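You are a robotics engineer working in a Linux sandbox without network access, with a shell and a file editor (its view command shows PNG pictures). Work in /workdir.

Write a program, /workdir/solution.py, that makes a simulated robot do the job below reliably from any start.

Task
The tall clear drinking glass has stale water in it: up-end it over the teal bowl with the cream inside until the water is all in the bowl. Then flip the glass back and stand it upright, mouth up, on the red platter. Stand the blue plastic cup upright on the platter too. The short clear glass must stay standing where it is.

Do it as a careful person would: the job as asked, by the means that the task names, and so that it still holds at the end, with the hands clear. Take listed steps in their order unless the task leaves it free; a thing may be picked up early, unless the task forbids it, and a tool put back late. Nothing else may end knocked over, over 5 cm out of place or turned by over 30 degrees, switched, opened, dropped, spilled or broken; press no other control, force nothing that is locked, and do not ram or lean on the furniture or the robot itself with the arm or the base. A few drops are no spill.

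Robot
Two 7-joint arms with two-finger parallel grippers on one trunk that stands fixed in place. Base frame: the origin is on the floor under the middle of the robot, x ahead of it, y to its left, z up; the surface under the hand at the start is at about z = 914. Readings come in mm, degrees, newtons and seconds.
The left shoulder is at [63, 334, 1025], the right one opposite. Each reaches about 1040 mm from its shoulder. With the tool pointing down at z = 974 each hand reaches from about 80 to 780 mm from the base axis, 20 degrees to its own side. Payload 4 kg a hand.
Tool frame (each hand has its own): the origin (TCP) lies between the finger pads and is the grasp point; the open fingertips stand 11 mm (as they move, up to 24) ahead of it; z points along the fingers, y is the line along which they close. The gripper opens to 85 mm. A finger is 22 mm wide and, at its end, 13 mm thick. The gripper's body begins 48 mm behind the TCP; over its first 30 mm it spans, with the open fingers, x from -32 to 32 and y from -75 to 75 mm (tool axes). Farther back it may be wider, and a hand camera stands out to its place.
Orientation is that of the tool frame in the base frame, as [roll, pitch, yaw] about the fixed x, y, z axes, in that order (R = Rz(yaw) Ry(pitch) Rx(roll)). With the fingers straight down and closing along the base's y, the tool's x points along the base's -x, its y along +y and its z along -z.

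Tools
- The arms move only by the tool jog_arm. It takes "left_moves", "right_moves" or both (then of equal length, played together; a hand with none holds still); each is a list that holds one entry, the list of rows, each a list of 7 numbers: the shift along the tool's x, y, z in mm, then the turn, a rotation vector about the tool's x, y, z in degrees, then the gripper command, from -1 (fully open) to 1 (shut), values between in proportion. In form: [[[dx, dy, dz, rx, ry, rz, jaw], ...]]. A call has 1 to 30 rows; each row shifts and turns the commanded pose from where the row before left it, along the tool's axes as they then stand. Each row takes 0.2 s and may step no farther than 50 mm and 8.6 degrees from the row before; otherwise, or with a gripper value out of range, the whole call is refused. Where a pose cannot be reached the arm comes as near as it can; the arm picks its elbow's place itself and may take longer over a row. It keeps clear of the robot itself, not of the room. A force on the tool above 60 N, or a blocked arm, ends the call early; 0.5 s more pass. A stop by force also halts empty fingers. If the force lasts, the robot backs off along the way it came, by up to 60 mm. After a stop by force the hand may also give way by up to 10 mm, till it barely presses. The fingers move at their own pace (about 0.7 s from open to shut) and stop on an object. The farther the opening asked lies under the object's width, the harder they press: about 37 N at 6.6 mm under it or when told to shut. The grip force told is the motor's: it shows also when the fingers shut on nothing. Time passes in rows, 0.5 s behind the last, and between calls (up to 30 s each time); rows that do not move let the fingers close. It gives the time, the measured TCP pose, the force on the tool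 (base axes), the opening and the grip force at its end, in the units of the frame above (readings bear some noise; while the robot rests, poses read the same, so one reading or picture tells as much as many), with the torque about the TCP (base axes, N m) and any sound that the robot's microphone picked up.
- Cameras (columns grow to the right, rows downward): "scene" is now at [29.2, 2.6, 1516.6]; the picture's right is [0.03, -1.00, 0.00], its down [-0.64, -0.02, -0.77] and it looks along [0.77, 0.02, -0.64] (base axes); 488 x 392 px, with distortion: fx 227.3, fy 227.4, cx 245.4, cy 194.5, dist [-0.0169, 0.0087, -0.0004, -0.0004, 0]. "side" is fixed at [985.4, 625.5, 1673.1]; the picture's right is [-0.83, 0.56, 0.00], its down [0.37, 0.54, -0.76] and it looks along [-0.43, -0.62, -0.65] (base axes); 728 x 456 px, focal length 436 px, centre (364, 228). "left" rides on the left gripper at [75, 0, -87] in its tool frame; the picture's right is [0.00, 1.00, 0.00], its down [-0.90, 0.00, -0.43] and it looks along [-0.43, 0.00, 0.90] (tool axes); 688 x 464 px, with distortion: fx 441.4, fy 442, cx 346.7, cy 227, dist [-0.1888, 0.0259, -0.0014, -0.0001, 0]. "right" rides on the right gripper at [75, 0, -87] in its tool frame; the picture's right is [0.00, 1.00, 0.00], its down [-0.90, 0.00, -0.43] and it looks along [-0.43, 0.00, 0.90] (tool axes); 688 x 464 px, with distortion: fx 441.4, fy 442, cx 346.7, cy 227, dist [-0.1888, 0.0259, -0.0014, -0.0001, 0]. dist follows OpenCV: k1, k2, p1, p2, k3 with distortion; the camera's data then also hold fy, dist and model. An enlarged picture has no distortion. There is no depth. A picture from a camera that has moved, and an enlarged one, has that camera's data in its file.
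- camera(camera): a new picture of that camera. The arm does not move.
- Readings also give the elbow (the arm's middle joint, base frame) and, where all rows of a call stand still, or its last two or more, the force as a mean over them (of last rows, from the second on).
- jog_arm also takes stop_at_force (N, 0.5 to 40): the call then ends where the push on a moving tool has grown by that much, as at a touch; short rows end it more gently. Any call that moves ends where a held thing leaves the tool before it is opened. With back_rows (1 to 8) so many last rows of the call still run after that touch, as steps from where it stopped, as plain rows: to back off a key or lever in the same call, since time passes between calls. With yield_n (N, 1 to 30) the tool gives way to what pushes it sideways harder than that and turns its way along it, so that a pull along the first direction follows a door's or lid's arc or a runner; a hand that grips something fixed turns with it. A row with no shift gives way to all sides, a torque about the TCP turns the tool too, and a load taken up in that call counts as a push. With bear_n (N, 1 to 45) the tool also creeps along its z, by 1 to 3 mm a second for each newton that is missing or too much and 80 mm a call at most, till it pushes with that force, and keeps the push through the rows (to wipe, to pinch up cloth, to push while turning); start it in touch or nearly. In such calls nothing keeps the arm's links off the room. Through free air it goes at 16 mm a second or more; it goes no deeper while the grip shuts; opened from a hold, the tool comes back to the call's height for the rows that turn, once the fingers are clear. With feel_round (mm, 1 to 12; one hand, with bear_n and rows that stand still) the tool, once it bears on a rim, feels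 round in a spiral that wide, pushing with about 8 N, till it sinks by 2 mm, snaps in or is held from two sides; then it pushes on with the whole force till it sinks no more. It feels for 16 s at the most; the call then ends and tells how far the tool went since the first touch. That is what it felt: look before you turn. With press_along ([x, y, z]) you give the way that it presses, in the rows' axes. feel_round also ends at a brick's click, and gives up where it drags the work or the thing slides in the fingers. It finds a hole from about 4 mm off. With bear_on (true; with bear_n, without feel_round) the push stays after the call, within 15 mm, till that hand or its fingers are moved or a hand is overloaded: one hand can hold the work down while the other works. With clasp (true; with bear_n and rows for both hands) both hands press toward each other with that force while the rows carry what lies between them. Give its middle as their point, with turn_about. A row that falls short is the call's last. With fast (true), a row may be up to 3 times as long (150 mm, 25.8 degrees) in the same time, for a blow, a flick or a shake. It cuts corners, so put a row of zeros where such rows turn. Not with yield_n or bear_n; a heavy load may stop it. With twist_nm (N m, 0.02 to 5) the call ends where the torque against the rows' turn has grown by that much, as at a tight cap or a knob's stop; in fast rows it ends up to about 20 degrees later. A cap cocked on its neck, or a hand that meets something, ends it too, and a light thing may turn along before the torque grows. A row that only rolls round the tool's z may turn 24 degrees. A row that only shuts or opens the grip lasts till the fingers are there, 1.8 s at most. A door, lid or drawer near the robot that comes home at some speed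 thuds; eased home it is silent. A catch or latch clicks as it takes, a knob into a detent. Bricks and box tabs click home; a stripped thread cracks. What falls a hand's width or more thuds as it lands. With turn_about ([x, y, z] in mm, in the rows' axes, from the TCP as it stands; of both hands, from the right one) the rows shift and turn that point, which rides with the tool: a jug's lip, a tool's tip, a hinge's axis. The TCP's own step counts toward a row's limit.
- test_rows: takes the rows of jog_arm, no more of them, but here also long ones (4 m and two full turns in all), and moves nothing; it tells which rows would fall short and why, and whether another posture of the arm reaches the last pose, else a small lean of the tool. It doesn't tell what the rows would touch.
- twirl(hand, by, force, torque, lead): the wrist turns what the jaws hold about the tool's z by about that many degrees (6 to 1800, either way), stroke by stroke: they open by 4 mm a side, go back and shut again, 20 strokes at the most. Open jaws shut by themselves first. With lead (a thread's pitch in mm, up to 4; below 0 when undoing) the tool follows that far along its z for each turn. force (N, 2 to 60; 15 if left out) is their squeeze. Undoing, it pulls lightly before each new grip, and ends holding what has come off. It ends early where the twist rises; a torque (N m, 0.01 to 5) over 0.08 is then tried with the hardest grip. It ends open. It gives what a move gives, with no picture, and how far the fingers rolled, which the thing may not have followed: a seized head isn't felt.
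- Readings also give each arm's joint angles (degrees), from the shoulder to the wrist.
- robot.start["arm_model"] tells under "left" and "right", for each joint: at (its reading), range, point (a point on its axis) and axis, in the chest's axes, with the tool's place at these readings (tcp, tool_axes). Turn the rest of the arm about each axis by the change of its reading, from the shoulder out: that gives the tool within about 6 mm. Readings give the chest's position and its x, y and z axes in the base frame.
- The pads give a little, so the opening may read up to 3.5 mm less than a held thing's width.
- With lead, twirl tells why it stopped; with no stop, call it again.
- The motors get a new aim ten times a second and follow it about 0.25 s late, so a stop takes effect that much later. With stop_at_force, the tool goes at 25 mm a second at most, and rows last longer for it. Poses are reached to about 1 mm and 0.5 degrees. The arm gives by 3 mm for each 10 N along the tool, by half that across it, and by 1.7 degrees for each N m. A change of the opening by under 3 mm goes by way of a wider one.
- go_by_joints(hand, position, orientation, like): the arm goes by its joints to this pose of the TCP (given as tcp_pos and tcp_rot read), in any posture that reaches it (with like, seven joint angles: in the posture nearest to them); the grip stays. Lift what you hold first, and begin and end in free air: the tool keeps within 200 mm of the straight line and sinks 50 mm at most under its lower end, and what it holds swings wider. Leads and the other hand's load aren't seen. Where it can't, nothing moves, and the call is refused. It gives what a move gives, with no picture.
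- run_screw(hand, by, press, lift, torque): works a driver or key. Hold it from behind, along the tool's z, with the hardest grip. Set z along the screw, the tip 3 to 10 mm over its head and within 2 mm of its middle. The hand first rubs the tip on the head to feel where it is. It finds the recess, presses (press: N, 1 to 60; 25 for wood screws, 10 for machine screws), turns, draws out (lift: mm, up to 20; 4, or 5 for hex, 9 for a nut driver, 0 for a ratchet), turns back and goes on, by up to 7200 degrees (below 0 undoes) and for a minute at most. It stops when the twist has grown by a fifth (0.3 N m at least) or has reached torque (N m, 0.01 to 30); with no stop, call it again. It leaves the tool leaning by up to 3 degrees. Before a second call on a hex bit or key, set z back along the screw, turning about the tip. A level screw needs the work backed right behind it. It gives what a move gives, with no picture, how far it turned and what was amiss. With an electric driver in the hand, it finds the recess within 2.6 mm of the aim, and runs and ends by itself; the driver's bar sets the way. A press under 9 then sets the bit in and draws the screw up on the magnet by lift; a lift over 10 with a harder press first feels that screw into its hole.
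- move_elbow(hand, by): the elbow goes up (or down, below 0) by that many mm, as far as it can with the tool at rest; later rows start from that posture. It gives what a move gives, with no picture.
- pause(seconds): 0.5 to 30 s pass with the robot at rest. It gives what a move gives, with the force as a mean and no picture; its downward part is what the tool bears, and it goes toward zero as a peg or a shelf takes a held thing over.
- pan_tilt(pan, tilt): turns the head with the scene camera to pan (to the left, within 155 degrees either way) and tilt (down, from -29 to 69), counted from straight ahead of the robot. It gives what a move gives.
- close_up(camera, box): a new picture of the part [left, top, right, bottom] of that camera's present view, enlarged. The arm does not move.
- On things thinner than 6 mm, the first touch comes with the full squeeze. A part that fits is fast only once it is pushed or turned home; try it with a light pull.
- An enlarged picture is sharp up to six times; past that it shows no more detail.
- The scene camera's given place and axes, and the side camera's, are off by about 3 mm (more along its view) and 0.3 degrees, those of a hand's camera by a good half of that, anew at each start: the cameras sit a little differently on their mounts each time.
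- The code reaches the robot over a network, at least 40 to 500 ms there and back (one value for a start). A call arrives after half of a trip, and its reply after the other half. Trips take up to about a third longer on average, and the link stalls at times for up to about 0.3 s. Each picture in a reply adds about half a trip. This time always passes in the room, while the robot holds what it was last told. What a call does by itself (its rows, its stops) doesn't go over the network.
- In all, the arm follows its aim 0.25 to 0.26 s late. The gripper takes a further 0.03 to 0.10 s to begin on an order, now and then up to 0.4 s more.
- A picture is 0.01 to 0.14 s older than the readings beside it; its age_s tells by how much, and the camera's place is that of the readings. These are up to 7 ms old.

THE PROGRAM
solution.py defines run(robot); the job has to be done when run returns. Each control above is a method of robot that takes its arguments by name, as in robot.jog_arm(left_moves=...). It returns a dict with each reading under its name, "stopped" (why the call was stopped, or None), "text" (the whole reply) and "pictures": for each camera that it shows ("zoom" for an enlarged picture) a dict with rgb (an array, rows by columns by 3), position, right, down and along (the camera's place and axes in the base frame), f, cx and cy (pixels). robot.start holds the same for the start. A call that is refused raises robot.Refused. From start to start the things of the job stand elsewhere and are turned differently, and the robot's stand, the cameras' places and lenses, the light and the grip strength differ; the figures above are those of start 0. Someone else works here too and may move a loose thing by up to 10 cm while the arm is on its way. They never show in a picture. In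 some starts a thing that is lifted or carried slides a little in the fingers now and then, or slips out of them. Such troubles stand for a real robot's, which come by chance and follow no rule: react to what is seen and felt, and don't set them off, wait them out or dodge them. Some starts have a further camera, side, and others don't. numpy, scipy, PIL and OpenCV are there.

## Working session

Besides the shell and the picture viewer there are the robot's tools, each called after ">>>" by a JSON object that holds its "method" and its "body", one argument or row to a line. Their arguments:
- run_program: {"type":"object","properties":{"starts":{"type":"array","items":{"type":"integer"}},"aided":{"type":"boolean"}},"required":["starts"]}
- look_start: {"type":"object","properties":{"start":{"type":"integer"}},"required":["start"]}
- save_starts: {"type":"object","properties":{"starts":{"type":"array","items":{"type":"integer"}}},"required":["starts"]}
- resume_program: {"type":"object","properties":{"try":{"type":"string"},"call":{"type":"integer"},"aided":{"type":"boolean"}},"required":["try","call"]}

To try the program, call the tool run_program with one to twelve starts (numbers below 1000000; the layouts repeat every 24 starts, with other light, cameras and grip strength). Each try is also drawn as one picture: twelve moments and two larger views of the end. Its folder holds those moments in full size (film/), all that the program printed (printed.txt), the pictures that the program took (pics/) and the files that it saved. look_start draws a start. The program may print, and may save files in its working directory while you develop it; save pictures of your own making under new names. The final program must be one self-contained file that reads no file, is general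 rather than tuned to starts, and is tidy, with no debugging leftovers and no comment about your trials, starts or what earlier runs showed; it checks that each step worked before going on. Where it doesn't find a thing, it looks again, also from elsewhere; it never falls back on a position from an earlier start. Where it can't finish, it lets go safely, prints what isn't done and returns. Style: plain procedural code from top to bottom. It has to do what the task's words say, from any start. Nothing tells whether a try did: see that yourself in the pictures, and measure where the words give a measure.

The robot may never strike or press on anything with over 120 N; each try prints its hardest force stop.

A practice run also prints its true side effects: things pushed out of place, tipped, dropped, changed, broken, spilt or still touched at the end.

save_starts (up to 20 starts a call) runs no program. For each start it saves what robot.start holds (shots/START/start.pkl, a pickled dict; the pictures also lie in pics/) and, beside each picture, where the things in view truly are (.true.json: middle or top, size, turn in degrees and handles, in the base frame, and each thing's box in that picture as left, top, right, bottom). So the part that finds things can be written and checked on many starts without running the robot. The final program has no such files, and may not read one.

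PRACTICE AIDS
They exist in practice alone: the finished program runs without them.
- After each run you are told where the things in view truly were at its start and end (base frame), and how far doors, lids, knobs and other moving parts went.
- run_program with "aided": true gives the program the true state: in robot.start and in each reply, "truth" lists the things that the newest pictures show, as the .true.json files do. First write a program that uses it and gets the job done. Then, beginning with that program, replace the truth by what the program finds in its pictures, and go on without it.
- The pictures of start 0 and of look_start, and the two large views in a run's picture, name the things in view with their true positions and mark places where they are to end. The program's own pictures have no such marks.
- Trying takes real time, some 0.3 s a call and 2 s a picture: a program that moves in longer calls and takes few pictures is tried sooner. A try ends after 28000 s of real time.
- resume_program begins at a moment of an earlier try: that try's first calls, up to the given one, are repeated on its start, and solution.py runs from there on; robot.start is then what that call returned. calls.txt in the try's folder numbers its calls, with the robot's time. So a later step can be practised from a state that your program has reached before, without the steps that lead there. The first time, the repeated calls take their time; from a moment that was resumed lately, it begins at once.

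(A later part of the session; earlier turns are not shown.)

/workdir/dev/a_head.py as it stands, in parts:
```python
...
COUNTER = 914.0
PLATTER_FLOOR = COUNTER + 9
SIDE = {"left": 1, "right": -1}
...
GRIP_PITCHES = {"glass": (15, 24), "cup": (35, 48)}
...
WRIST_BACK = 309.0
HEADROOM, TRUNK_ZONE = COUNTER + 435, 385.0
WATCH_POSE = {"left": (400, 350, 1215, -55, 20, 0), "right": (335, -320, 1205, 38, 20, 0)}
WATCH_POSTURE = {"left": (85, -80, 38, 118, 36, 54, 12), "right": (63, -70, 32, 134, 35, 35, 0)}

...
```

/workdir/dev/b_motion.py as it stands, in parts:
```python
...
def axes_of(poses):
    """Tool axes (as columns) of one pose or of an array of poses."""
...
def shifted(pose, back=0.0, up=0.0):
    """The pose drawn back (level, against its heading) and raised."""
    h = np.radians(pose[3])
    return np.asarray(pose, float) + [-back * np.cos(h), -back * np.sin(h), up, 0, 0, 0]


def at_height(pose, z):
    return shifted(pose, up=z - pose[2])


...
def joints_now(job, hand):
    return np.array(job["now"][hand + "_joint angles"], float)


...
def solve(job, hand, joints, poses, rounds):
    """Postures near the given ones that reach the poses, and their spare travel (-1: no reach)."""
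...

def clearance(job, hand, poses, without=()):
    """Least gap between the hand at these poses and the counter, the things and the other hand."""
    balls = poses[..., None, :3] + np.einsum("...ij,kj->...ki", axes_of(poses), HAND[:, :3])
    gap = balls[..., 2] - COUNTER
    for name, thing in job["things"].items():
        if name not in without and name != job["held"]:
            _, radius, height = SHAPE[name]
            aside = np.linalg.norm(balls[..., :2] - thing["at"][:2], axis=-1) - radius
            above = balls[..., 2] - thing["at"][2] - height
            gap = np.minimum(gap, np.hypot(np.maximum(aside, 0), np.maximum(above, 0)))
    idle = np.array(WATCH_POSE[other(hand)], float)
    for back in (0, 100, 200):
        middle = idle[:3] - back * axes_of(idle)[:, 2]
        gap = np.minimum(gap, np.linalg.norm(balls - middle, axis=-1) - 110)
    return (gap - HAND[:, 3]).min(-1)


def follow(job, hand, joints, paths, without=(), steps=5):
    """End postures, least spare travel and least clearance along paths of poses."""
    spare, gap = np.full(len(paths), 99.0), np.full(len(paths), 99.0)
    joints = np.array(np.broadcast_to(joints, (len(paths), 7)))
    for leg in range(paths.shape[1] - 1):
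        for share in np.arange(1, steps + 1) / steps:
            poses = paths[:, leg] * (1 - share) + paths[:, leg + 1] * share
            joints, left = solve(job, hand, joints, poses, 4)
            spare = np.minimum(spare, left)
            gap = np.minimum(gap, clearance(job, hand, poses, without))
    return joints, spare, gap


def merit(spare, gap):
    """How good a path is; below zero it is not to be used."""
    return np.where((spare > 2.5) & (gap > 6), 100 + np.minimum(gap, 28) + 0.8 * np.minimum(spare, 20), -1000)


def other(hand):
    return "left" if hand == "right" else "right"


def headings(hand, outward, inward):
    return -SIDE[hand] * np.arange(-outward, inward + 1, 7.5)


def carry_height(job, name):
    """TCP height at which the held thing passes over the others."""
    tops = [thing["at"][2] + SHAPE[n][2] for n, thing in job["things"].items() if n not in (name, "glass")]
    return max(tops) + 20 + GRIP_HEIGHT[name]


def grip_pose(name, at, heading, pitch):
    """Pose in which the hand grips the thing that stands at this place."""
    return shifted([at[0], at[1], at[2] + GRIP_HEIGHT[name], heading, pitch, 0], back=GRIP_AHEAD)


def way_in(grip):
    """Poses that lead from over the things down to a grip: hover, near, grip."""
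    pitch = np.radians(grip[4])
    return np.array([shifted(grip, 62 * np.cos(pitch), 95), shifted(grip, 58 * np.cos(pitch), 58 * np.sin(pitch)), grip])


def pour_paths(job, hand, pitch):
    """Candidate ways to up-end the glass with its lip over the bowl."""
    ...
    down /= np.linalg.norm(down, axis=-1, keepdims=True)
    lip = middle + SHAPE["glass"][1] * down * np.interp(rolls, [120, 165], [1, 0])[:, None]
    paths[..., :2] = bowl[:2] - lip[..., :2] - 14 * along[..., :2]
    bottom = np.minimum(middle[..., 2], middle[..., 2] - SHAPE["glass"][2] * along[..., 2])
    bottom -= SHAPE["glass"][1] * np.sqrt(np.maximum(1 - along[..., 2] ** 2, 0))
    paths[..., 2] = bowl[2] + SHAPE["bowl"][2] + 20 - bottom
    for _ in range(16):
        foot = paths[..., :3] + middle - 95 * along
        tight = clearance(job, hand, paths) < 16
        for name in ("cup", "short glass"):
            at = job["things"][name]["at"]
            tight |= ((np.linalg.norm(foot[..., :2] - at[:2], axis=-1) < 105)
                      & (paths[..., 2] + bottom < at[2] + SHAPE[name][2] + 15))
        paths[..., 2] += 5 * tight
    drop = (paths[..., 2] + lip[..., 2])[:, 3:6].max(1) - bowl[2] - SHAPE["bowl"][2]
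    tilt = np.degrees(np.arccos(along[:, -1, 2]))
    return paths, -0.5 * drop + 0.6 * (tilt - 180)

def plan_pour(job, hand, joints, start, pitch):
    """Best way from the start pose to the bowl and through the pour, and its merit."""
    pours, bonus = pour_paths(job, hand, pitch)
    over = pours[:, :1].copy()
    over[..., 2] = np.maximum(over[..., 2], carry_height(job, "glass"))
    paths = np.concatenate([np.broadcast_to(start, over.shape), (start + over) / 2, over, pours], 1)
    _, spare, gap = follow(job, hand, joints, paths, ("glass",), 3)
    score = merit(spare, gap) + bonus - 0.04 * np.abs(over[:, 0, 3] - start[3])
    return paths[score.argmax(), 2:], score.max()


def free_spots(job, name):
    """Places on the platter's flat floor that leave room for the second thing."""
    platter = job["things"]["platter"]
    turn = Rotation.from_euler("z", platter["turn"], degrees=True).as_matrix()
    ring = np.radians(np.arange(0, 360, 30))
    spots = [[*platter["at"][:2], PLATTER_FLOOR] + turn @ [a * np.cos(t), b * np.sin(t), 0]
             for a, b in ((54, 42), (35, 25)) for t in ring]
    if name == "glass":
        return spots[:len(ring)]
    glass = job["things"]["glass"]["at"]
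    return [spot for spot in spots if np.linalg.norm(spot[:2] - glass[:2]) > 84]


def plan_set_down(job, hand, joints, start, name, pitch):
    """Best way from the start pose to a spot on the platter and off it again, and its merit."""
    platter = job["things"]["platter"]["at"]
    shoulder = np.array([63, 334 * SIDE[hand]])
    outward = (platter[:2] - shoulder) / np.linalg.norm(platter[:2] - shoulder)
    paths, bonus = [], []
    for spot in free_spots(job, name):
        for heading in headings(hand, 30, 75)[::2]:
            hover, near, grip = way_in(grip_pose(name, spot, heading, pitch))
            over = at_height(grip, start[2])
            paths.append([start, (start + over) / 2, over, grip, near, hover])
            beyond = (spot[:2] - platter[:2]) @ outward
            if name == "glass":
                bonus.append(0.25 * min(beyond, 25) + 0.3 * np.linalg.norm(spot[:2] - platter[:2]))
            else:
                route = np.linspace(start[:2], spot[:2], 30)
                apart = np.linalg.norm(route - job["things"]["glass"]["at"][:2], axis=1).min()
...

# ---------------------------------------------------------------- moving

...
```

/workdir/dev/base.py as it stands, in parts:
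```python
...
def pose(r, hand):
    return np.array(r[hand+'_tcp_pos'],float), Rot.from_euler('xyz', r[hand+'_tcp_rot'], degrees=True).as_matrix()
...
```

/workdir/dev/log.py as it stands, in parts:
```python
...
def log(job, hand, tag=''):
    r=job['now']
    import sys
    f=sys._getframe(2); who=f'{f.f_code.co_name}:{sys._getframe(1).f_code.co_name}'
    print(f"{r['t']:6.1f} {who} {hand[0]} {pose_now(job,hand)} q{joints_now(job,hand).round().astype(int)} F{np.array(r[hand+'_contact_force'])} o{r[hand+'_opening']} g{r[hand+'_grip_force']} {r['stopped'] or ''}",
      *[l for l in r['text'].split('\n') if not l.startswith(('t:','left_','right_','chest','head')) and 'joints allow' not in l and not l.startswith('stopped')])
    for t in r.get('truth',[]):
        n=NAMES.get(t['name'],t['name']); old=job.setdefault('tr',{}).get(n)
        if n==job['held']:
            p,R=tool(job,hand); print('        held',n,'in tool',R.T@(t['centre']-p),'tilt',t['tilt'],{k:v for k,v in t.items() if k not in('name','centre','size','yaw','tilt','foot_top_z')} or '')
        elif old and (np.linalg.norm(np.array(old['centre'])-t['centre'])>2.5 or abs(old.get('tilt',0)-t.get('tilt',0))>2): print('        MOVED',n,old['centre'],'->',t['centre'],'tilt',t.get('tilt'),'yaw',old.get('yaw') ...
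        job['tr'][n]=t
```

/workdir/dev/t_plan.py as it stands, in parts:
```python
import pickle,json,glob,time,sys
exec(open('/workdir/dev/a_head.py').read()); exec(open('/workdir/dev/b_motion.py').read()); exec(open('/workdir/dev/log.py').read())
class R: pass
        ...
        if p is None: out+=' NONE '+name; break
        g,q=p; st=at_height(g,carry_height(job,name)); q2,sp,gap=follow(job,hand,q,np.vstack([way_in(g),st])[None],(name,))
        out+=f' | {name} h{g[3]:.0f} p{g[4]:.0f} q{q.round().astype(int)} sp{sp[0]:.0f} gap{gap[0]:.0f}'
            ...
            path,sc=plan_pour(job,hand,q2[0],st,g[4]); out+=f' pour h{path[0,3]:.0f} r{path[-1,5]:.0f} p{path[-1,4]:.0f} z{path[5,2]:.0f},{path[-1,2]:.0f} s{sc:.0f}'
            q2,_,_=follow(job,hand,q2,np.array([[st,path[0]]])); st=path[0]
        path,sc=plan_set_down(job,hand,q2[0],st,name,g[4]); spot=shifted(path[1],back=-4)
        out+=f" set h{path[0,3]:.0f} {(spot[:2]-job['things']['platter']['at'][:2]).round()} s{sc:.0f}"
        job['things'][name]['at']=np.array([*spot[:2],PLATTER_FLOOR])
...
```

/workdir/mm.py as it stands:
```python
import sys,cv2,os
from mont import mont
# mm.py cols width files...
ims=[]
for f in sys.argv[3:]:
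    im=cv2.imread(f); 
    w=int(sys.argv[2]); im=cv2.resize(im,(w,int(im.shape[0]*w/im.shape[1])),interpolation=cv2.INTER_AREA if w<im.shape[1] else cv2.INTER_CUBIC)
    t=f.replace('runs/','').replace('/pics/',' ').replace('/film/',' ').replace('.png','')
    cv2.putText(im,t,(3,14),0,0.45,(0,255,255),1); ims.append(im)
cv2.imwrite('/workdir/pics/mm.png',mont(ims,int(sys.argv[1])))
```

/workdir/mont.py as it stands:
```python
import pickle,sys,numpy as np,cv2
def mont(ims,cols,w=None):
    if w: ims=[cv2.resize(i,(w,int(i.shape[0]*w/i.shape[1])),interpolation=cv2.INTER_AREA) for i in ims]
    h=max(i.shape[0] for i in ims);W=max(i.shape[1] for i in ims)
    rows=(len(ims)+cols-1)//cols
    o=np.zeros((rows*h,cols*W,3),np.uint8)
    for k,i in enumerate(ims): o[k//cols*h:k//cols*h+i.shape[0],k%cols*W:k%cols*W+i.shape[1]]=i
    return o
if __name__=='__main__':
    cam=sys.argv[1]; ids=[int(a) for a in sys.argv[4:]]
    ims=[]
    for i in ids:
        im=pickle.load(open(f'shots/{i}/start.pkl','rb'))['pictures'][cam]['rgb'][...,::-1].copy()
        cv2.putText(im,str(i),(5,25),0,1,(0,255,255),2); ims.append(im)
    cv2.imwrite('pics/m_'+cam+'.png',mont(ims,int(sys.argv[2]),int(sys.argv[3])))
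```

```bash
cd /workdir; sed -i "s/    for t in r.get('truth',\[\]):/    for t in r.get('truth',[]):\n        if t['name'] not in NAMES: continue/" dev/log.py; grep -v 'paper towel' runs/006_start4/printed.txt | cut -c1-220 | head -62; cd runs/006_start4/pics; ls *.png | tr '\n' ' '; python3 /workdir/mm.py 4 480 $(ls *.png | grep -v '^000' | head -20)
```

```text
   5.7 run:swing l [ 399.6  349.8 1215.2  -55.1   19.8    0. ] q[ 70 -60  58 112  -1  52  53] F[-0.5 -0.4  0.7] o85.3 g0.0 
  13.3 run:swing r [ 334.9 -320.2 1205.4   38.1   20.    -0.3] q[ 57 -66  32 129  21  41  11] F[ 0.6  0.  -0.3] o85.3 g0.0 
plan glass [ 417.  -68. 1000.   90.   24.    0.] [-29.6  19.3 -22.1 112.5 119.7 -76.7 -51.8]
  26.0 pick:swing r [ 417.2 -124.9 1144.8   89.9   24.    -0.2] q[-28  14 -19 108 119 -83 -59] F[-0.5 -0.2 -0.1] o85.3 g0.1 
  27.5 pick:jog r [ 416.8 -125.  1094.7   90.2   23.9    0.4] q[-28  19 -21 112 120 -77 -52] F[-0.1 -0.3 -0.5] o85.3 g0.0 
  29.4 pick:jog r [ 416.4 -120.5 1024.9   90.1   24.2   -0.2] q[-27  27 -20 118 118 -69 -40] F[-0.8 -0.2 -0.4] o85.3 g0.1 
  31.9 pick:jog r [417.7 -68.7 999.7  89.8  23.7  -0.1] q[-21  30 -23 121 110 -60 -36] F[-0.4 -0.2  0.2] o85.3 g0.1 
  33.6 pick:set_jaw r [ 417.8  -68.9 1000.    89.7   23.7   -0. ] q[-21  30 -23 121 110 -60 -36] F[-0.3  0.3 -1.1] o65.0 g28.6 
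        held glass in tool [-21.4   0.2  15.9] tilt 0 
  36.1 pick:jog r [ 416.9  -66.4 1119.9   90.1   24.1    0.1] q[-22  16 -23 111 115 -72 -58] F[ 1.3 -0.3 -3. ] o65.0 g28.7 
        held glass in tool [-21.4  -0.9  15.5] tilt 1 
  37.8 run:pick r [ 416.7  -66.2 1119.4   90.1   24.1    0.1] q[-22  16 -23 111 115 -72 -58] F[-0.3 -0.5 -2.7] o65.0 g28.9 
        held glass in tool [-21.1  -0.6  15.1] tilt 1 
  41.7 run:jog r [ 554.6 -152.8 1119.2   67.5   23.9   -0.3] q[-25  20 -16 105 109 -63 -62] F[ 1.1 -0.4 -2.6] o65.0 g28.2 
        held glass in tool [-21.8   0.3  15.5] tilt 0 
pour 85.52810136855632 
 [[ 553.3 -152.6 1120.    67.5   24.    -0. ]
 [ 553.3 -152.6 1079.    67.5   24.    -0. ]
 [ 573.7 -158.2 1084.3   67.5   24.   -35. ]
 [ 580.  -152.9 1069.9   67.5   24.   -62. ]
 [ 579.2 -149.  1058.3   67.5   24.   -75. ]
 [ 575.2 -144.  1052.2   67.5   24.   -90. ]
 [ 568.3 -139.2 1050.5   67.5   24.  -105. ]
 [ 556.3 -136.8 1047.8   67.5   17.4 -120. ]
 [ 547.9 -135.9 1042.    67.5   10.8 -135. ]
 [ 542.3 -134.7 1067.6   67.5    4.3 -150. ]
 [ 538.3 -131.5 1094.9   67.5   -2.3 -165. ]
 [ 527.1 -131.9 1106.2   67.5   -8.  -178. ]]
  46.5 run:jog r [ 578.2 -154.  1070.7   67.7   24.   -61.5] q[-28  28 -23 105 109 -57   5] F[-0.2  0.4 -2.3] o65.0 g28.4 
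        held glass in tool [-21.2  -0.3  15.3] tilt 56 
  50.0 run:jog r [ 579.4 -148.2 1059.1   67.3   24.   -75.3] q[-28  29 -25 106 108 -55  21] F[-0.5 -0.4 -4.1] o65.0 g28.9 
        held glass in tool [-21.7  -0.1  14.7] tilt 68 
  53.4 run:jog r [ 576.1 -143.7 1052.1   67.5   24.1  -90.2] q[-29  30 -26 107 108 -53  37] F[ 0.3 -0.5 -2.6] o65.0 g28.6 
        held glass in tool [-21.2   0.   15.1] tilt 80 
  56.8 run:jog r [ 567.6 -139.1 1050.3   67.7   24.  -104.5] q[-30  30 -28 109 107 -52  52] F[ 0.3  0.2 -2.2] o65.0 g28.6 
        held glass in tool [-21.5   0.   15.3] tilt 92 
  61.6 run:jog r [ 527.4 -132.7 1105.5   67.8   -8.2 -178.3] q[-42  46 -41 122  86 -68 163] F[ 0.4  0.9 -2.1] o65.0 g28.9 
        held glass in tool [-21.6  -0.5  15.3] tilt 164 
  64.3 <module>:run r [ 527.1 -132.9 1106.    67.8   -8.1 -178.3] q[-42  46 -41 122  86 -68 162] F[ 0.3  0.3 -2.3] o65.0 g28.8 
        held glass in tool [-21.1  -0.7  15.4] tilt 164 
  69.4 run:jog r [ 576.8 -145.1 1054.6   67.4   24.   -84.1] q[-30  30 -27 107 108 -53  30] F[ 0.   0.3 -2.3] o65.0 g29.0 
        held glass in tool [-20.9  -0.4  15.4] tilt 75 
  73.3 run:jog r [ 552.8 -151.6 1120.8   67.2   24.2   -0.4] q[-26  19 -18 106 109 -63 -62] F[ 0.7 -0.8 -1.4] o65.0 g28.5 
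        held glass in tool [-21.4   0.1  15.2] tilt 0 
  75.0 <module>:run r [ 552.9 -151.7 1120.4   67.1   24.1   -0.4] q[-26  20 -18 106 109 -63 -62] F[ 0.3  0.2 -1.3] o65.0 g28.8 
        held glass in tool [-21.1  -0.   15.1] tilt 0 
set down [ 738.1  229.7 1009.    60.    24.     0. ] 166.0942962036291
  80.3 place:jog r [ 738.1  229.4 1119.3   60.1   24.2    0. ] q[  29   48   -4   52  124  -30 -112] F[-0.6  0.9 -2.5] o64.3 g26.6 
        held glass in tool [-20.1  -0.8  16.9] tilt 2 
set down [ 738.1  229.7 1009.    60.    24.     0. ] 166.44451826696294
  82.8 place:jog r [ 737.2  229.9 1033.6   60.4   23.9    0.5] q[ 23  54 -18  60 115 -20 -92] F[ 0.2 -0.5 -1.7] o64.3 g26.3 
        held glass in tool [-19.4  -0.9  16.9] tilt 2 
  86.4 place:jog r [ 738.4  230.2 1005.9   59.5   23.7   -0.4] q[ 20  56 -23  62 111 -15 -83] F[ 0.7 -0.8  1.1] o64.3 g26.6 stopped in row 14 (right hand): the force on the tool changed by as much as was asked; the comma
        held glass in tool [-19.7  -0.5  17. ] tilt 1 
  88.1 place:set_jaw r [ 737.6  230.  1005.8   59.7   24.1   -0. ] q[ 21  56 -22  62 112 -16 -84] F[ 0.  -0.2  0.2] o85.1 g0.1 
        held glass in tool [-20.7  -0.1  16.8] tilt 0 
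  90.2 place:jog r [ 711.9  184.8 1032.8   60.1   24.    -0.2] q[ 14  50 -29  73 107 -14 -76] F[-0.4 -0.4 -0.3] o85.1 g0.1 
  92.5 place:jog r [ 711.   178.4 1144.8   60.1   24.    -0.2] q[  22   40  -10   64  121  -29 -105] F[ 0.6 -0.3  0.7] o85.1 g0.1 
plan cup [388.5  66.  990.   97.5  35.    0. ] [ -4.9  17.7 -24.5 105.7 123.8 -60.8 -70.1]
  97.4 pick:swing r [ 394.8   15.1 1135.2   97.2   34.8   -0.2] q[ -1  13 -18 100 124 -68 -76] F[-0.7 -0.3  0. ] o85.1 g0.0 
  99.1 pick:jog r [ 395.    16.1 1084.7   97.6   35.2    0. ] q[ -2  17 -21 106 123 -62 -70] F[ 0.1 -0.3  0. ] o85.1 g0.0 
 101.1 pick:jog r [ 394.2   20.  1024.2   97.6   35.2    0. ] q[ -1  23 -21 111 119 -54 -59] F[-0.4  0.1 -0.3] o85.1 g0.2 
000_left.png 000_right.png 000_scene.png 000_side.png 005_scene.png 006_left.png 007_right.png 011_right.png 013_right.png 020_right.png 024_left.png 025_right.png 027_left.png 030_left.png 032_left.png 036_left.png 037_right.png 038_side.png 044_right.png 052_right.png 058_right.png 060_right.png 066_right.png 074_right.png 078_right.png 079_left.png 
```

View /workdir/pics/mm.png

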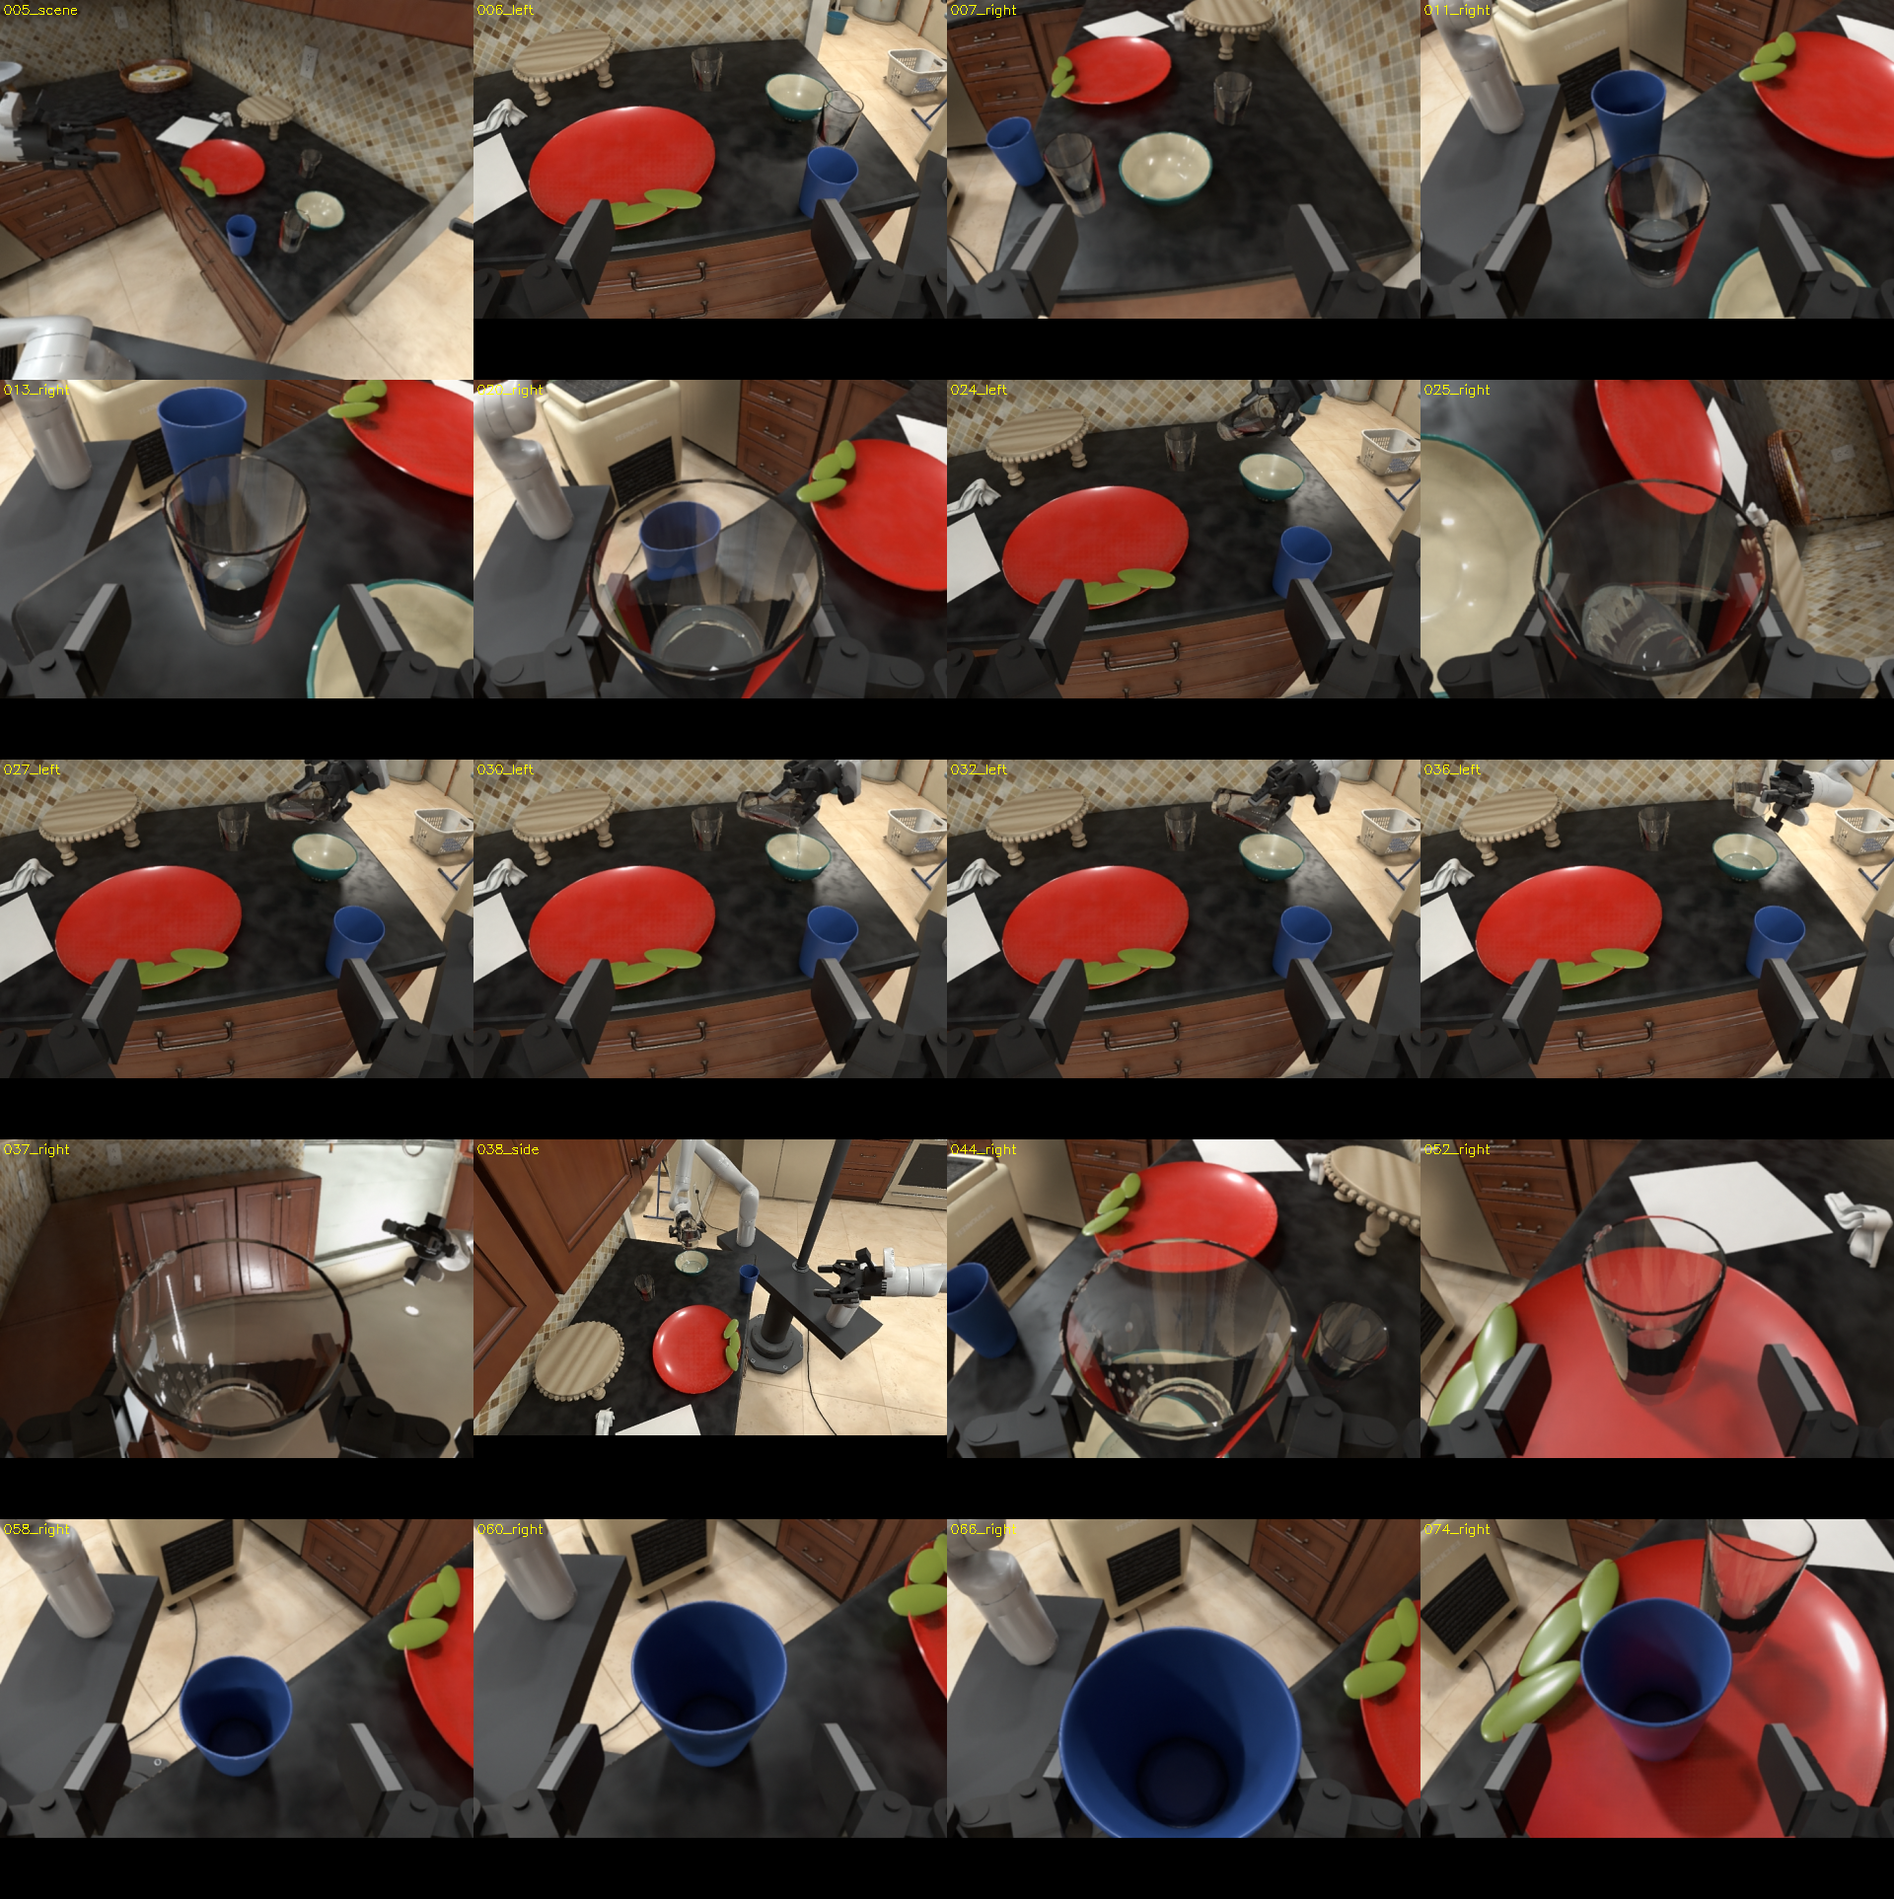

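```bash
cd /workdir; python3 - <<'E'
import re
s=open('dev/b_motion.py').read()
a=s.index('def follow('); b=s.index('def merit(')
s=s[:a]+'''def between(paths, steps):
    """The paths with more poses filled in along each leg."""
    share = (np.arange(1, steps + 1) / steps)[:, None]
    legs = paths[:, :-1, None] * (1 - share) + paths[:, 1:, None] * share
    return legs.reshape(len(paths), -1, 6)


def follow(job, hand, joints, paths):
    """End postures and least spare travel of the joints along paths of poses."""
    spare = np.full(len(paths), 99.0)
    joints = np.array(np.broadcast_to(joints, (len(paths), 7)))
    for poses in paths.transpose(1, 0, 2):
        joints, left = solve(job, hand, joints, poses, 4)
        spare = np.minimum(spare, left)
    return joints, spare


def rate(job, hand, joints, paths, bonus, name):
    """Score of each path (below zero: unusable) and the posture in which it ends."""
    dense = between(paths, 4)
    gap = clearance(job, hand, dense, name).min(1)
    score = np.where(gap > 6, 100 + np.minimum(gap, 28) + bonus, -1000)
    ends = np.array(np.broadcast_to(joints, (len(paths), 7)))
    usable = score > 0
    if usable.any():
        ends[usable], spare = follow(job, hand, ends[usable], dense[usable])
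        score[usable] += np.where(spare > 2.5, 0.8 * np.minimum(spare, 20), -1000)
    return score, ends


'''+s[s.index('def other('):]
s=s.replace('def clearance(job, hand, poses, without=()):','def clearance(job, hand, poses, without=None):').replace('if name not in without and name != job["held"]:','if name != without:')
s=s.replace('tight = clearance(job, hand, paths) < 16','tight = clearance(job, hand, paths, "glass") < 16')
a=s.index('def plan_pour('); b=s.index('# ---------------------------------------------------------------- moving')
s=s[:a]+'''def plan_pour(job, hand, joints, start, pitch):
    """Best way from the start pose to the bowl and through the pour, and its score."""
    pours, bonus = pour_paths(job, hand, pitch)
    over = pours[:, :1].copy()
    over[..., 2] = np.maximum(over[..., 2], carry_height(job, "glass"))
    paths = np.concatenate([np.broadcast_to(start, over.shape), (start + over) / 2, over, pours], 1)
    score, _ = rate(job, hand, joints, paths, bonus - 0.04 * np.abs(over[:, 0, 3] - start[3]), "glass")
    return paths[score.argmax(), 2:], score.max()


def free_spots(job, name):
    """Places on the platter's flat floor, each with a bonus for the room that it leaves."""
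    platter = job["things"]["platter"]
    turn = Rotation.from_euler("z", platter["turn"], degrees=True).as_matrix()
    ring = np.radians(np.arange(0, 360, 30))
    offsets = np.column_stack([56 * np.cos(ring), 43 * np.sin(ring), 0 * ring]) @ turn.T
    spots = [*platter["at"][:2], PLATTER_FLOOR] + offsets
    if name == "glass":
        away = platter["at"][:2] - job["things"]["cup"]["at"][:2]
        beyond = offsets[:, :2] @ away / np.linalg.norm(away)
        bonus = 0.6 * np.minimum(beyond, 30) + 0.3 * np.linalg.norm(offsets, axis=1) - 30
        return zip(spots[beyond > -15], bonus[beyond > -15])
    apart = np.linalg.norm(spots[:, :2] - job["things"]["glass"]["at"][:2], axis=1)
    return zip(spots[apart > 84], 0.5 * (np.minimum(apart[apart > 84], 104) - 104))


def plan_set_down(job, hand, joints, start, name, pitch):
    """Best way from the start pose to a spot on the platter and off it again, and its score."""
    paths, bonus = [], []
    for (spot, room), heading in itertools.product(free_spots(job, name), headings(hand, 30, 75)[::2]):
        hover, near, grip = way_in(grip_pose(name, spot, heading, pitch))
        over = at_height(grip, start[2])
        halfway = (start + over) / 2
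        if name == "cup":
            glass = job["things"]["glass"]["at"][:2]
            if np.linalg.norm(start[:2] - spot[:2]) > 60:
                halfway[:2] = spot[:2] + 0.6 * (spot[:2] - glass)
            route = between(np.array([[start, halfway, over]]), 12)[0]
            if np.linalg.norm(route[:, :2] - glass, axis=1).min() < 82:
                continue
        paths.append([start, halfway, over, grip, near, hover])
        bonus.append(room - 0.05 * abs(heading - start[3]))
    if not paths:
        return None, -1000
    score, _ = rate(job, hand, joints, np.array(paths), np.array(bonus), name)
    return np.array(paths[score.argmax()][1:]), score.max()


def gate_over(pose):
    """Pose in free air, over the given one, to and from which the arm swings by its joints."""
    return np.array([pose[0], pose[1], GATE_HEIGHT, pose[3], 20, 0])


def plan_grip(job, hand, name):
    """Best grip of the thing from which this hand can do the rest of its errand, and the posture to come in."""
    at = job["things"][name]["at"]
    grips = [grip_pose(name, at, heading, pitch)
             for pitch in GRIP_PITCHES[name] for heading in headings(hand, 30, 97.5)]
    paths = np.array([[gate_over(way_in(g)[0]), *way_in(g), at_height(g, carry_height(job, name))] for g in grips])
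    wrist = paths[:, 0, :2] - WRIST_BACK * axes_of(paths[:, 0])[:, :2, 2] - [63, 334 * SIDE[hand]]
    bearing = -SIDE[hand] * np.degrees(np.arctan2(wrist[:, 1], wrist[:, 0]))
    seeds = np.concatenate([seed + np.outer(bearing, np.eye(7)[0]) for seed in np.array(ELBOW_SEEDS)])
    paths = np.tile(paths, (len(ELBOW_SEEDS), 1, 1))
    postures, spare = solve(job, hand, seeds, paths[:, 0], 40)
    bonus = np.where(spare > 6, -0.02 * np.abs(postures - joints_now(job, hand)).max(1), -1000)
    score, lifted = rate(job, hand, postures, paths, bonus, name)
    plans = []
    for i in np.argsort(-score):
        if score[i] > 0 and len(plans) < 5:
            start, pitch = paths[i, -1], paths[i, -1, 4]
            onward = [plan_set_down(job, hand, lifted[i], start, name, pitch)[1]]
            if name == "glass" and not job["poured"] and onward[0] > 0:
                onward.append(plan_pour(job, hand, lifted[i], start, pitch)[1])
            if min(onward) > 0:
                plans.append((score[i] + 0.7 * sum(onward), i))
    if not plans:
        return None
    best = max(plans)[1]
    return paths[best, 3], postures[best]


'''+s[b:]
open('dev/b_motion.py','w').write(s)
h=open('dev/a_head.py').read()
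h=h.replace('COUNTER + 9','COUNTER + 6').replace('WATCH_POSE =','GATE_HEIGHT = COUNTER + 280\nELBOW_SEEDS = ((0, 15, 0, 120, 0, -30, 0.0), (60, -35, 55, 125, -40, -20, 30), (90, -75, 60, 120, 30, 45, 0))\nWATCH_POSE =')
h=h.replace('(85, -80, 38, 118, 36, 54, 12)','(70, -60, 58, 112, 0, 52, 53)').replace('(63, -70, 32, 134, 35, 35, 0)','(57, -66, 32, 129, 20, 41, 12)')
open('dev/a_head.py','w').write(h)
t=open('dev/t_plan.py').read()
t=t.replace("q2,sp,gap=follow(job,hand,q,np.vstack([way_in(g),st])[None],(name,))","pp=between(np.vstack([gate_over(way_in(g)[0]),way_in(g),st])[None],4); q2,sp=follow(job,hand,q,pp); gap=clearance(job,hand,pp,name).min(1)")
t=t.replace("q2,_,_=follow(job,hand,q2,np.array([[st,path[0]]]))","q2,_=follow(job,hand,q2,between(np.array([[st,path[0]]]),8))").replace("spot=shifted(path[1]","spot=shifted(path[2]").replace("set h{path[0,3]","set h{path[1,3]")
open('dev/t_plan.py','w').write(t)
E
python3 dev/t_plan.py
```

```text
 0 | glass h90 p24 q[-44  16 -26 100 122 -95 -62] sp25 gap42 pour h68 r-178 p-8 z1052,1106 s90 set h60 [34. 45.] s148 | cup h30 p48 q[ 35 -11   8 127  18  -6 -16] sp20 gap61 set h30 [-34. -45.] s144 14.2s
 1 | glass h75 p24 q[-33  10 -24 107 110 -75 -67] sp23 gap23 pour h-22 r178 p-8 z1052,1106 s87 set h15 [40. 40.] s147 | cup h38 p48 q[103  -9  63 121 -35  -9  41] sp27 gap48 set h30 [-40. -40.] s144 16.2s
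 2 | glass h82 p24 q[-39  13 -25 104 116 -86 -64] sp25 gap33 pour h0 r178 p-8 z1052,1106 s79 set h15 [40. 39.] s148 | cup h45 p48 q[100 -21  62 124 -23  -4  42] sp23 gap48 set h45 [-40. -39.] s144 13.5s
 3 | glass h90 p24 q[-34  13 -25 104 117 -87 -64] sp24 gap64 pour h60 r-178 p-8 z1052,1106 s90 set h60 [40. 40.] s149 | cup h60 p35 q[ -8   4 -23 114  91 -42 -71] sp25 gap53 set h60 [-40. -40.] s144 12.1s
 4 | glass h90 p24 q[-34  13 -25 104 117 -87 -64] sp24 gap19 pour h68 r-178 p-8 z1052,1106 s84 set h60 [37. 42.] s148 | cup h45 p48 q[ 14 -16 -33 128  23  -4 -32] sp20 gap61 set h45 [-48. -22.] s144 9.1s
 5 | glass h82 p24 q[-39  13 -25 104 116 -86 -64] sp25 gap64 pour h60 r-178 p-8 z1067,1106 s90 set h60 [-15.  51.] s148 | cup h30 p35 q[ 19   1  -4 117  37  -9 -35] sp23 gap54 set h60 [ 15. -51.] s142 14.6s
 6 | glass h90 p24 q[-44  16 -26 100 122 -95 -62] sp25 gap47 pour h52 r-178 p-8 z1067,1106 s83 set h45 [46.  4.] s146 | cup h30 p48 q[ 18 -12 -12 127  15  -6 -17] sp20 gap61 set h30 [-48.  22.] s140 15.8s
 7 | glass h82 p24 q[119 -74  53 106  32  54  27] sp22 gap62 pour h68 r178 p-8 z1052,1106 s91 set h60 [ 30. -30.] s128 | cup h45 p48 q[ 58  -6  15 123   6  -7  -4] sp25 gap61 set h0 [-46.   7.] s132 10.9s
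 8 | glass h90 p24 q[-44  16 -26 100 122 -95 -62] sp25 gap56 pour h52 r-178 p-8 z1052,1106 s88 set h45 [40. 40.] s148 | cup h38 p48 q[ 88 -19  56 126 -26  -5  42] sp22 gap61 set h30 [-40. -40.] s144 13.2s
 9 | glass h82 p24 q[-39  13 -25 104 116 -86 -64] sp25 gap28 pour h68 r-178 p-8 z1052,1106 s91 set h60 [40. 40.] s148 | cup h30 p35 q[ 29  -1   1 118  13  -8 -12] sp21 gap45 set h30 [-40. -40.] s144 11.4s
10 | glass h82 p24 q[-39  13 -25 104 116 -86 -64] sp25 gap53 pour h38 r178 p-8 z1052,1106 s86 set h30 [40. 40.] s148 | cup h38 p48 q[108  -8  68 121 -33  -9  39] sp27 gap61 set h30 [-40. -40.] s144 10.9s
11 | glass h90 p24 q[108 -62  68 102   0  60  61] sp24 gap42 pour h68 r178 p-8 z1052,1106 s90 set h75 [ 45. -28.] s143 | cup h15 p48 q[  21  -13  -54  123   73   50 -106] sp20 gap61 set h15 [-45.  28.] s144 15.8s
12 | glass h75 p24 q[-33  10 -24 107 110 -75 -67] sp23 gap61 pour h60 r-178 p-8 z1067,1106 s91 set h45 [40. 40.] s148 | cup h30 p48 q[-19  15 -41 104  50  -6 -37] sp45 gap26 set h30 [-40. -40.] s144 17.6s
13 | glass h75 p24 q[-33  10 -24 107 110 -75 -67] sp23 gap49 pour h38 r178 p-8 z1052,1106 s90 set h30 [40. 40.] s148 | cup h38 p48 q[ 38  -2  -1 119  -9  -8   8] sp29 gap61 set h30 [-40. -40.] s144 12.9s
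14 | glass h90 p24 q[125 -75  53 106  31  56  28] sp22 gap36 pour h38 r178 p-8 z1052,1106 s79 set h60 [  7. -46.] s110 NONE cup 7.8s
15 | glass h82 p15 q[-36   7 -22 111 113 -85 -63] sp15 gap25 pour h68 r-178 p-9 z1059,1106 s100 set h60 [40. 40.] s136 | cup h45 p48 q[ 92 -19  51 127 -28  -5  43] sp21 gap49 set h45 [-40. -40.] s144 7.6s
16 | glass h75 p24 q[-33  10 -24 107 110 -75 -67] sp23 gap34 pour h45 r178 p-8 z1052,1106 s90 set h45 [ 50. -17.] s148 | cup h38 p35 q[115   3  68 116 -49 -10  43] sp25 gap61 set h30 [-50.  17.] s144 7.8s
17 | glass h75 p15 q[103 -57  71 106   0  46  58] sp21 gap40 pour h68 r178 p-9 z1059,1106 s100 set h60 [46. -7.] s119 | cup h75 p35 q[121 -64  59 113  39  36  14] sp22 gap61 set h60 [-40. -40.] s126 7.8s
18 | glass h-8 p24 q[  43   15  -49  106   79   93 -118] sp24 gap30 pour h-8 r-178 p-8 z1052,1106 s91 set h30 [36. 43.] s147 | cup h38 p35 q[ 40  -2  -5 119 -44 -10  41] sp21 gap38 set h30 [-36. -43.] s144 7.3s
19 | glass h75 p24 q[-33  10 -24 107 110 -75 -67] sp23 gap64 pour h68 r-178 p-8 z1067,1106 s91 set h45 [40. 40.] s148 | cup h30 p35 q[ 15   5 -11 112  20  -8 -18] sp28 gap57 set h30 [-40. -40.] s144 8.8s
20 | glass h82 p24 q[113 -78  51 101  28  65  33] sp26 gap64 pour h68 r178 p-8 z1052,1106 s91 set h60 [ 45. -11.] s138 | cup h38 p48 q[ 84 -19  51 127 -28  -5  43] sp21 gap61 set h30 [-51. -15.] s140 7.1s
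21 | glass h68 p24 q[-37  10 -24 108 108 -71 -68] sp23 gap34 pour h52 r-178 p-8 z1052,1106 s91 set h45 [-7. 53.] s148 | cup h30 p48 q[105  -8  73 120 -32  -9  38] sp28 gap61 set h45 [  7. -53.] s143 8.7s
22 | glass h82 p24 q[-39  13 -25 104 116 -86 -64] sp25 gap24 pour h-8 r178 p-8 z1057,1106 s81 set h15 [40. 40.] s148 | cup h-15 p48 q[  52   21  -25   94   79   87 -113] sp34 gap32 set h0 [-40. -40.] s143 7.8s
23 | glass h-30 p24 q[  89   12    8  103 -119  -98   59] sp22 gap53 pour h-30 r178 p-8 z1052,1106 s88 set h0 [40. 40.] s147 | cup h45 p48 q[ 54 -11  13 127  24  -6 -20] sp20 gap61 set h45 [-40. -40.] s144 6.6s
```

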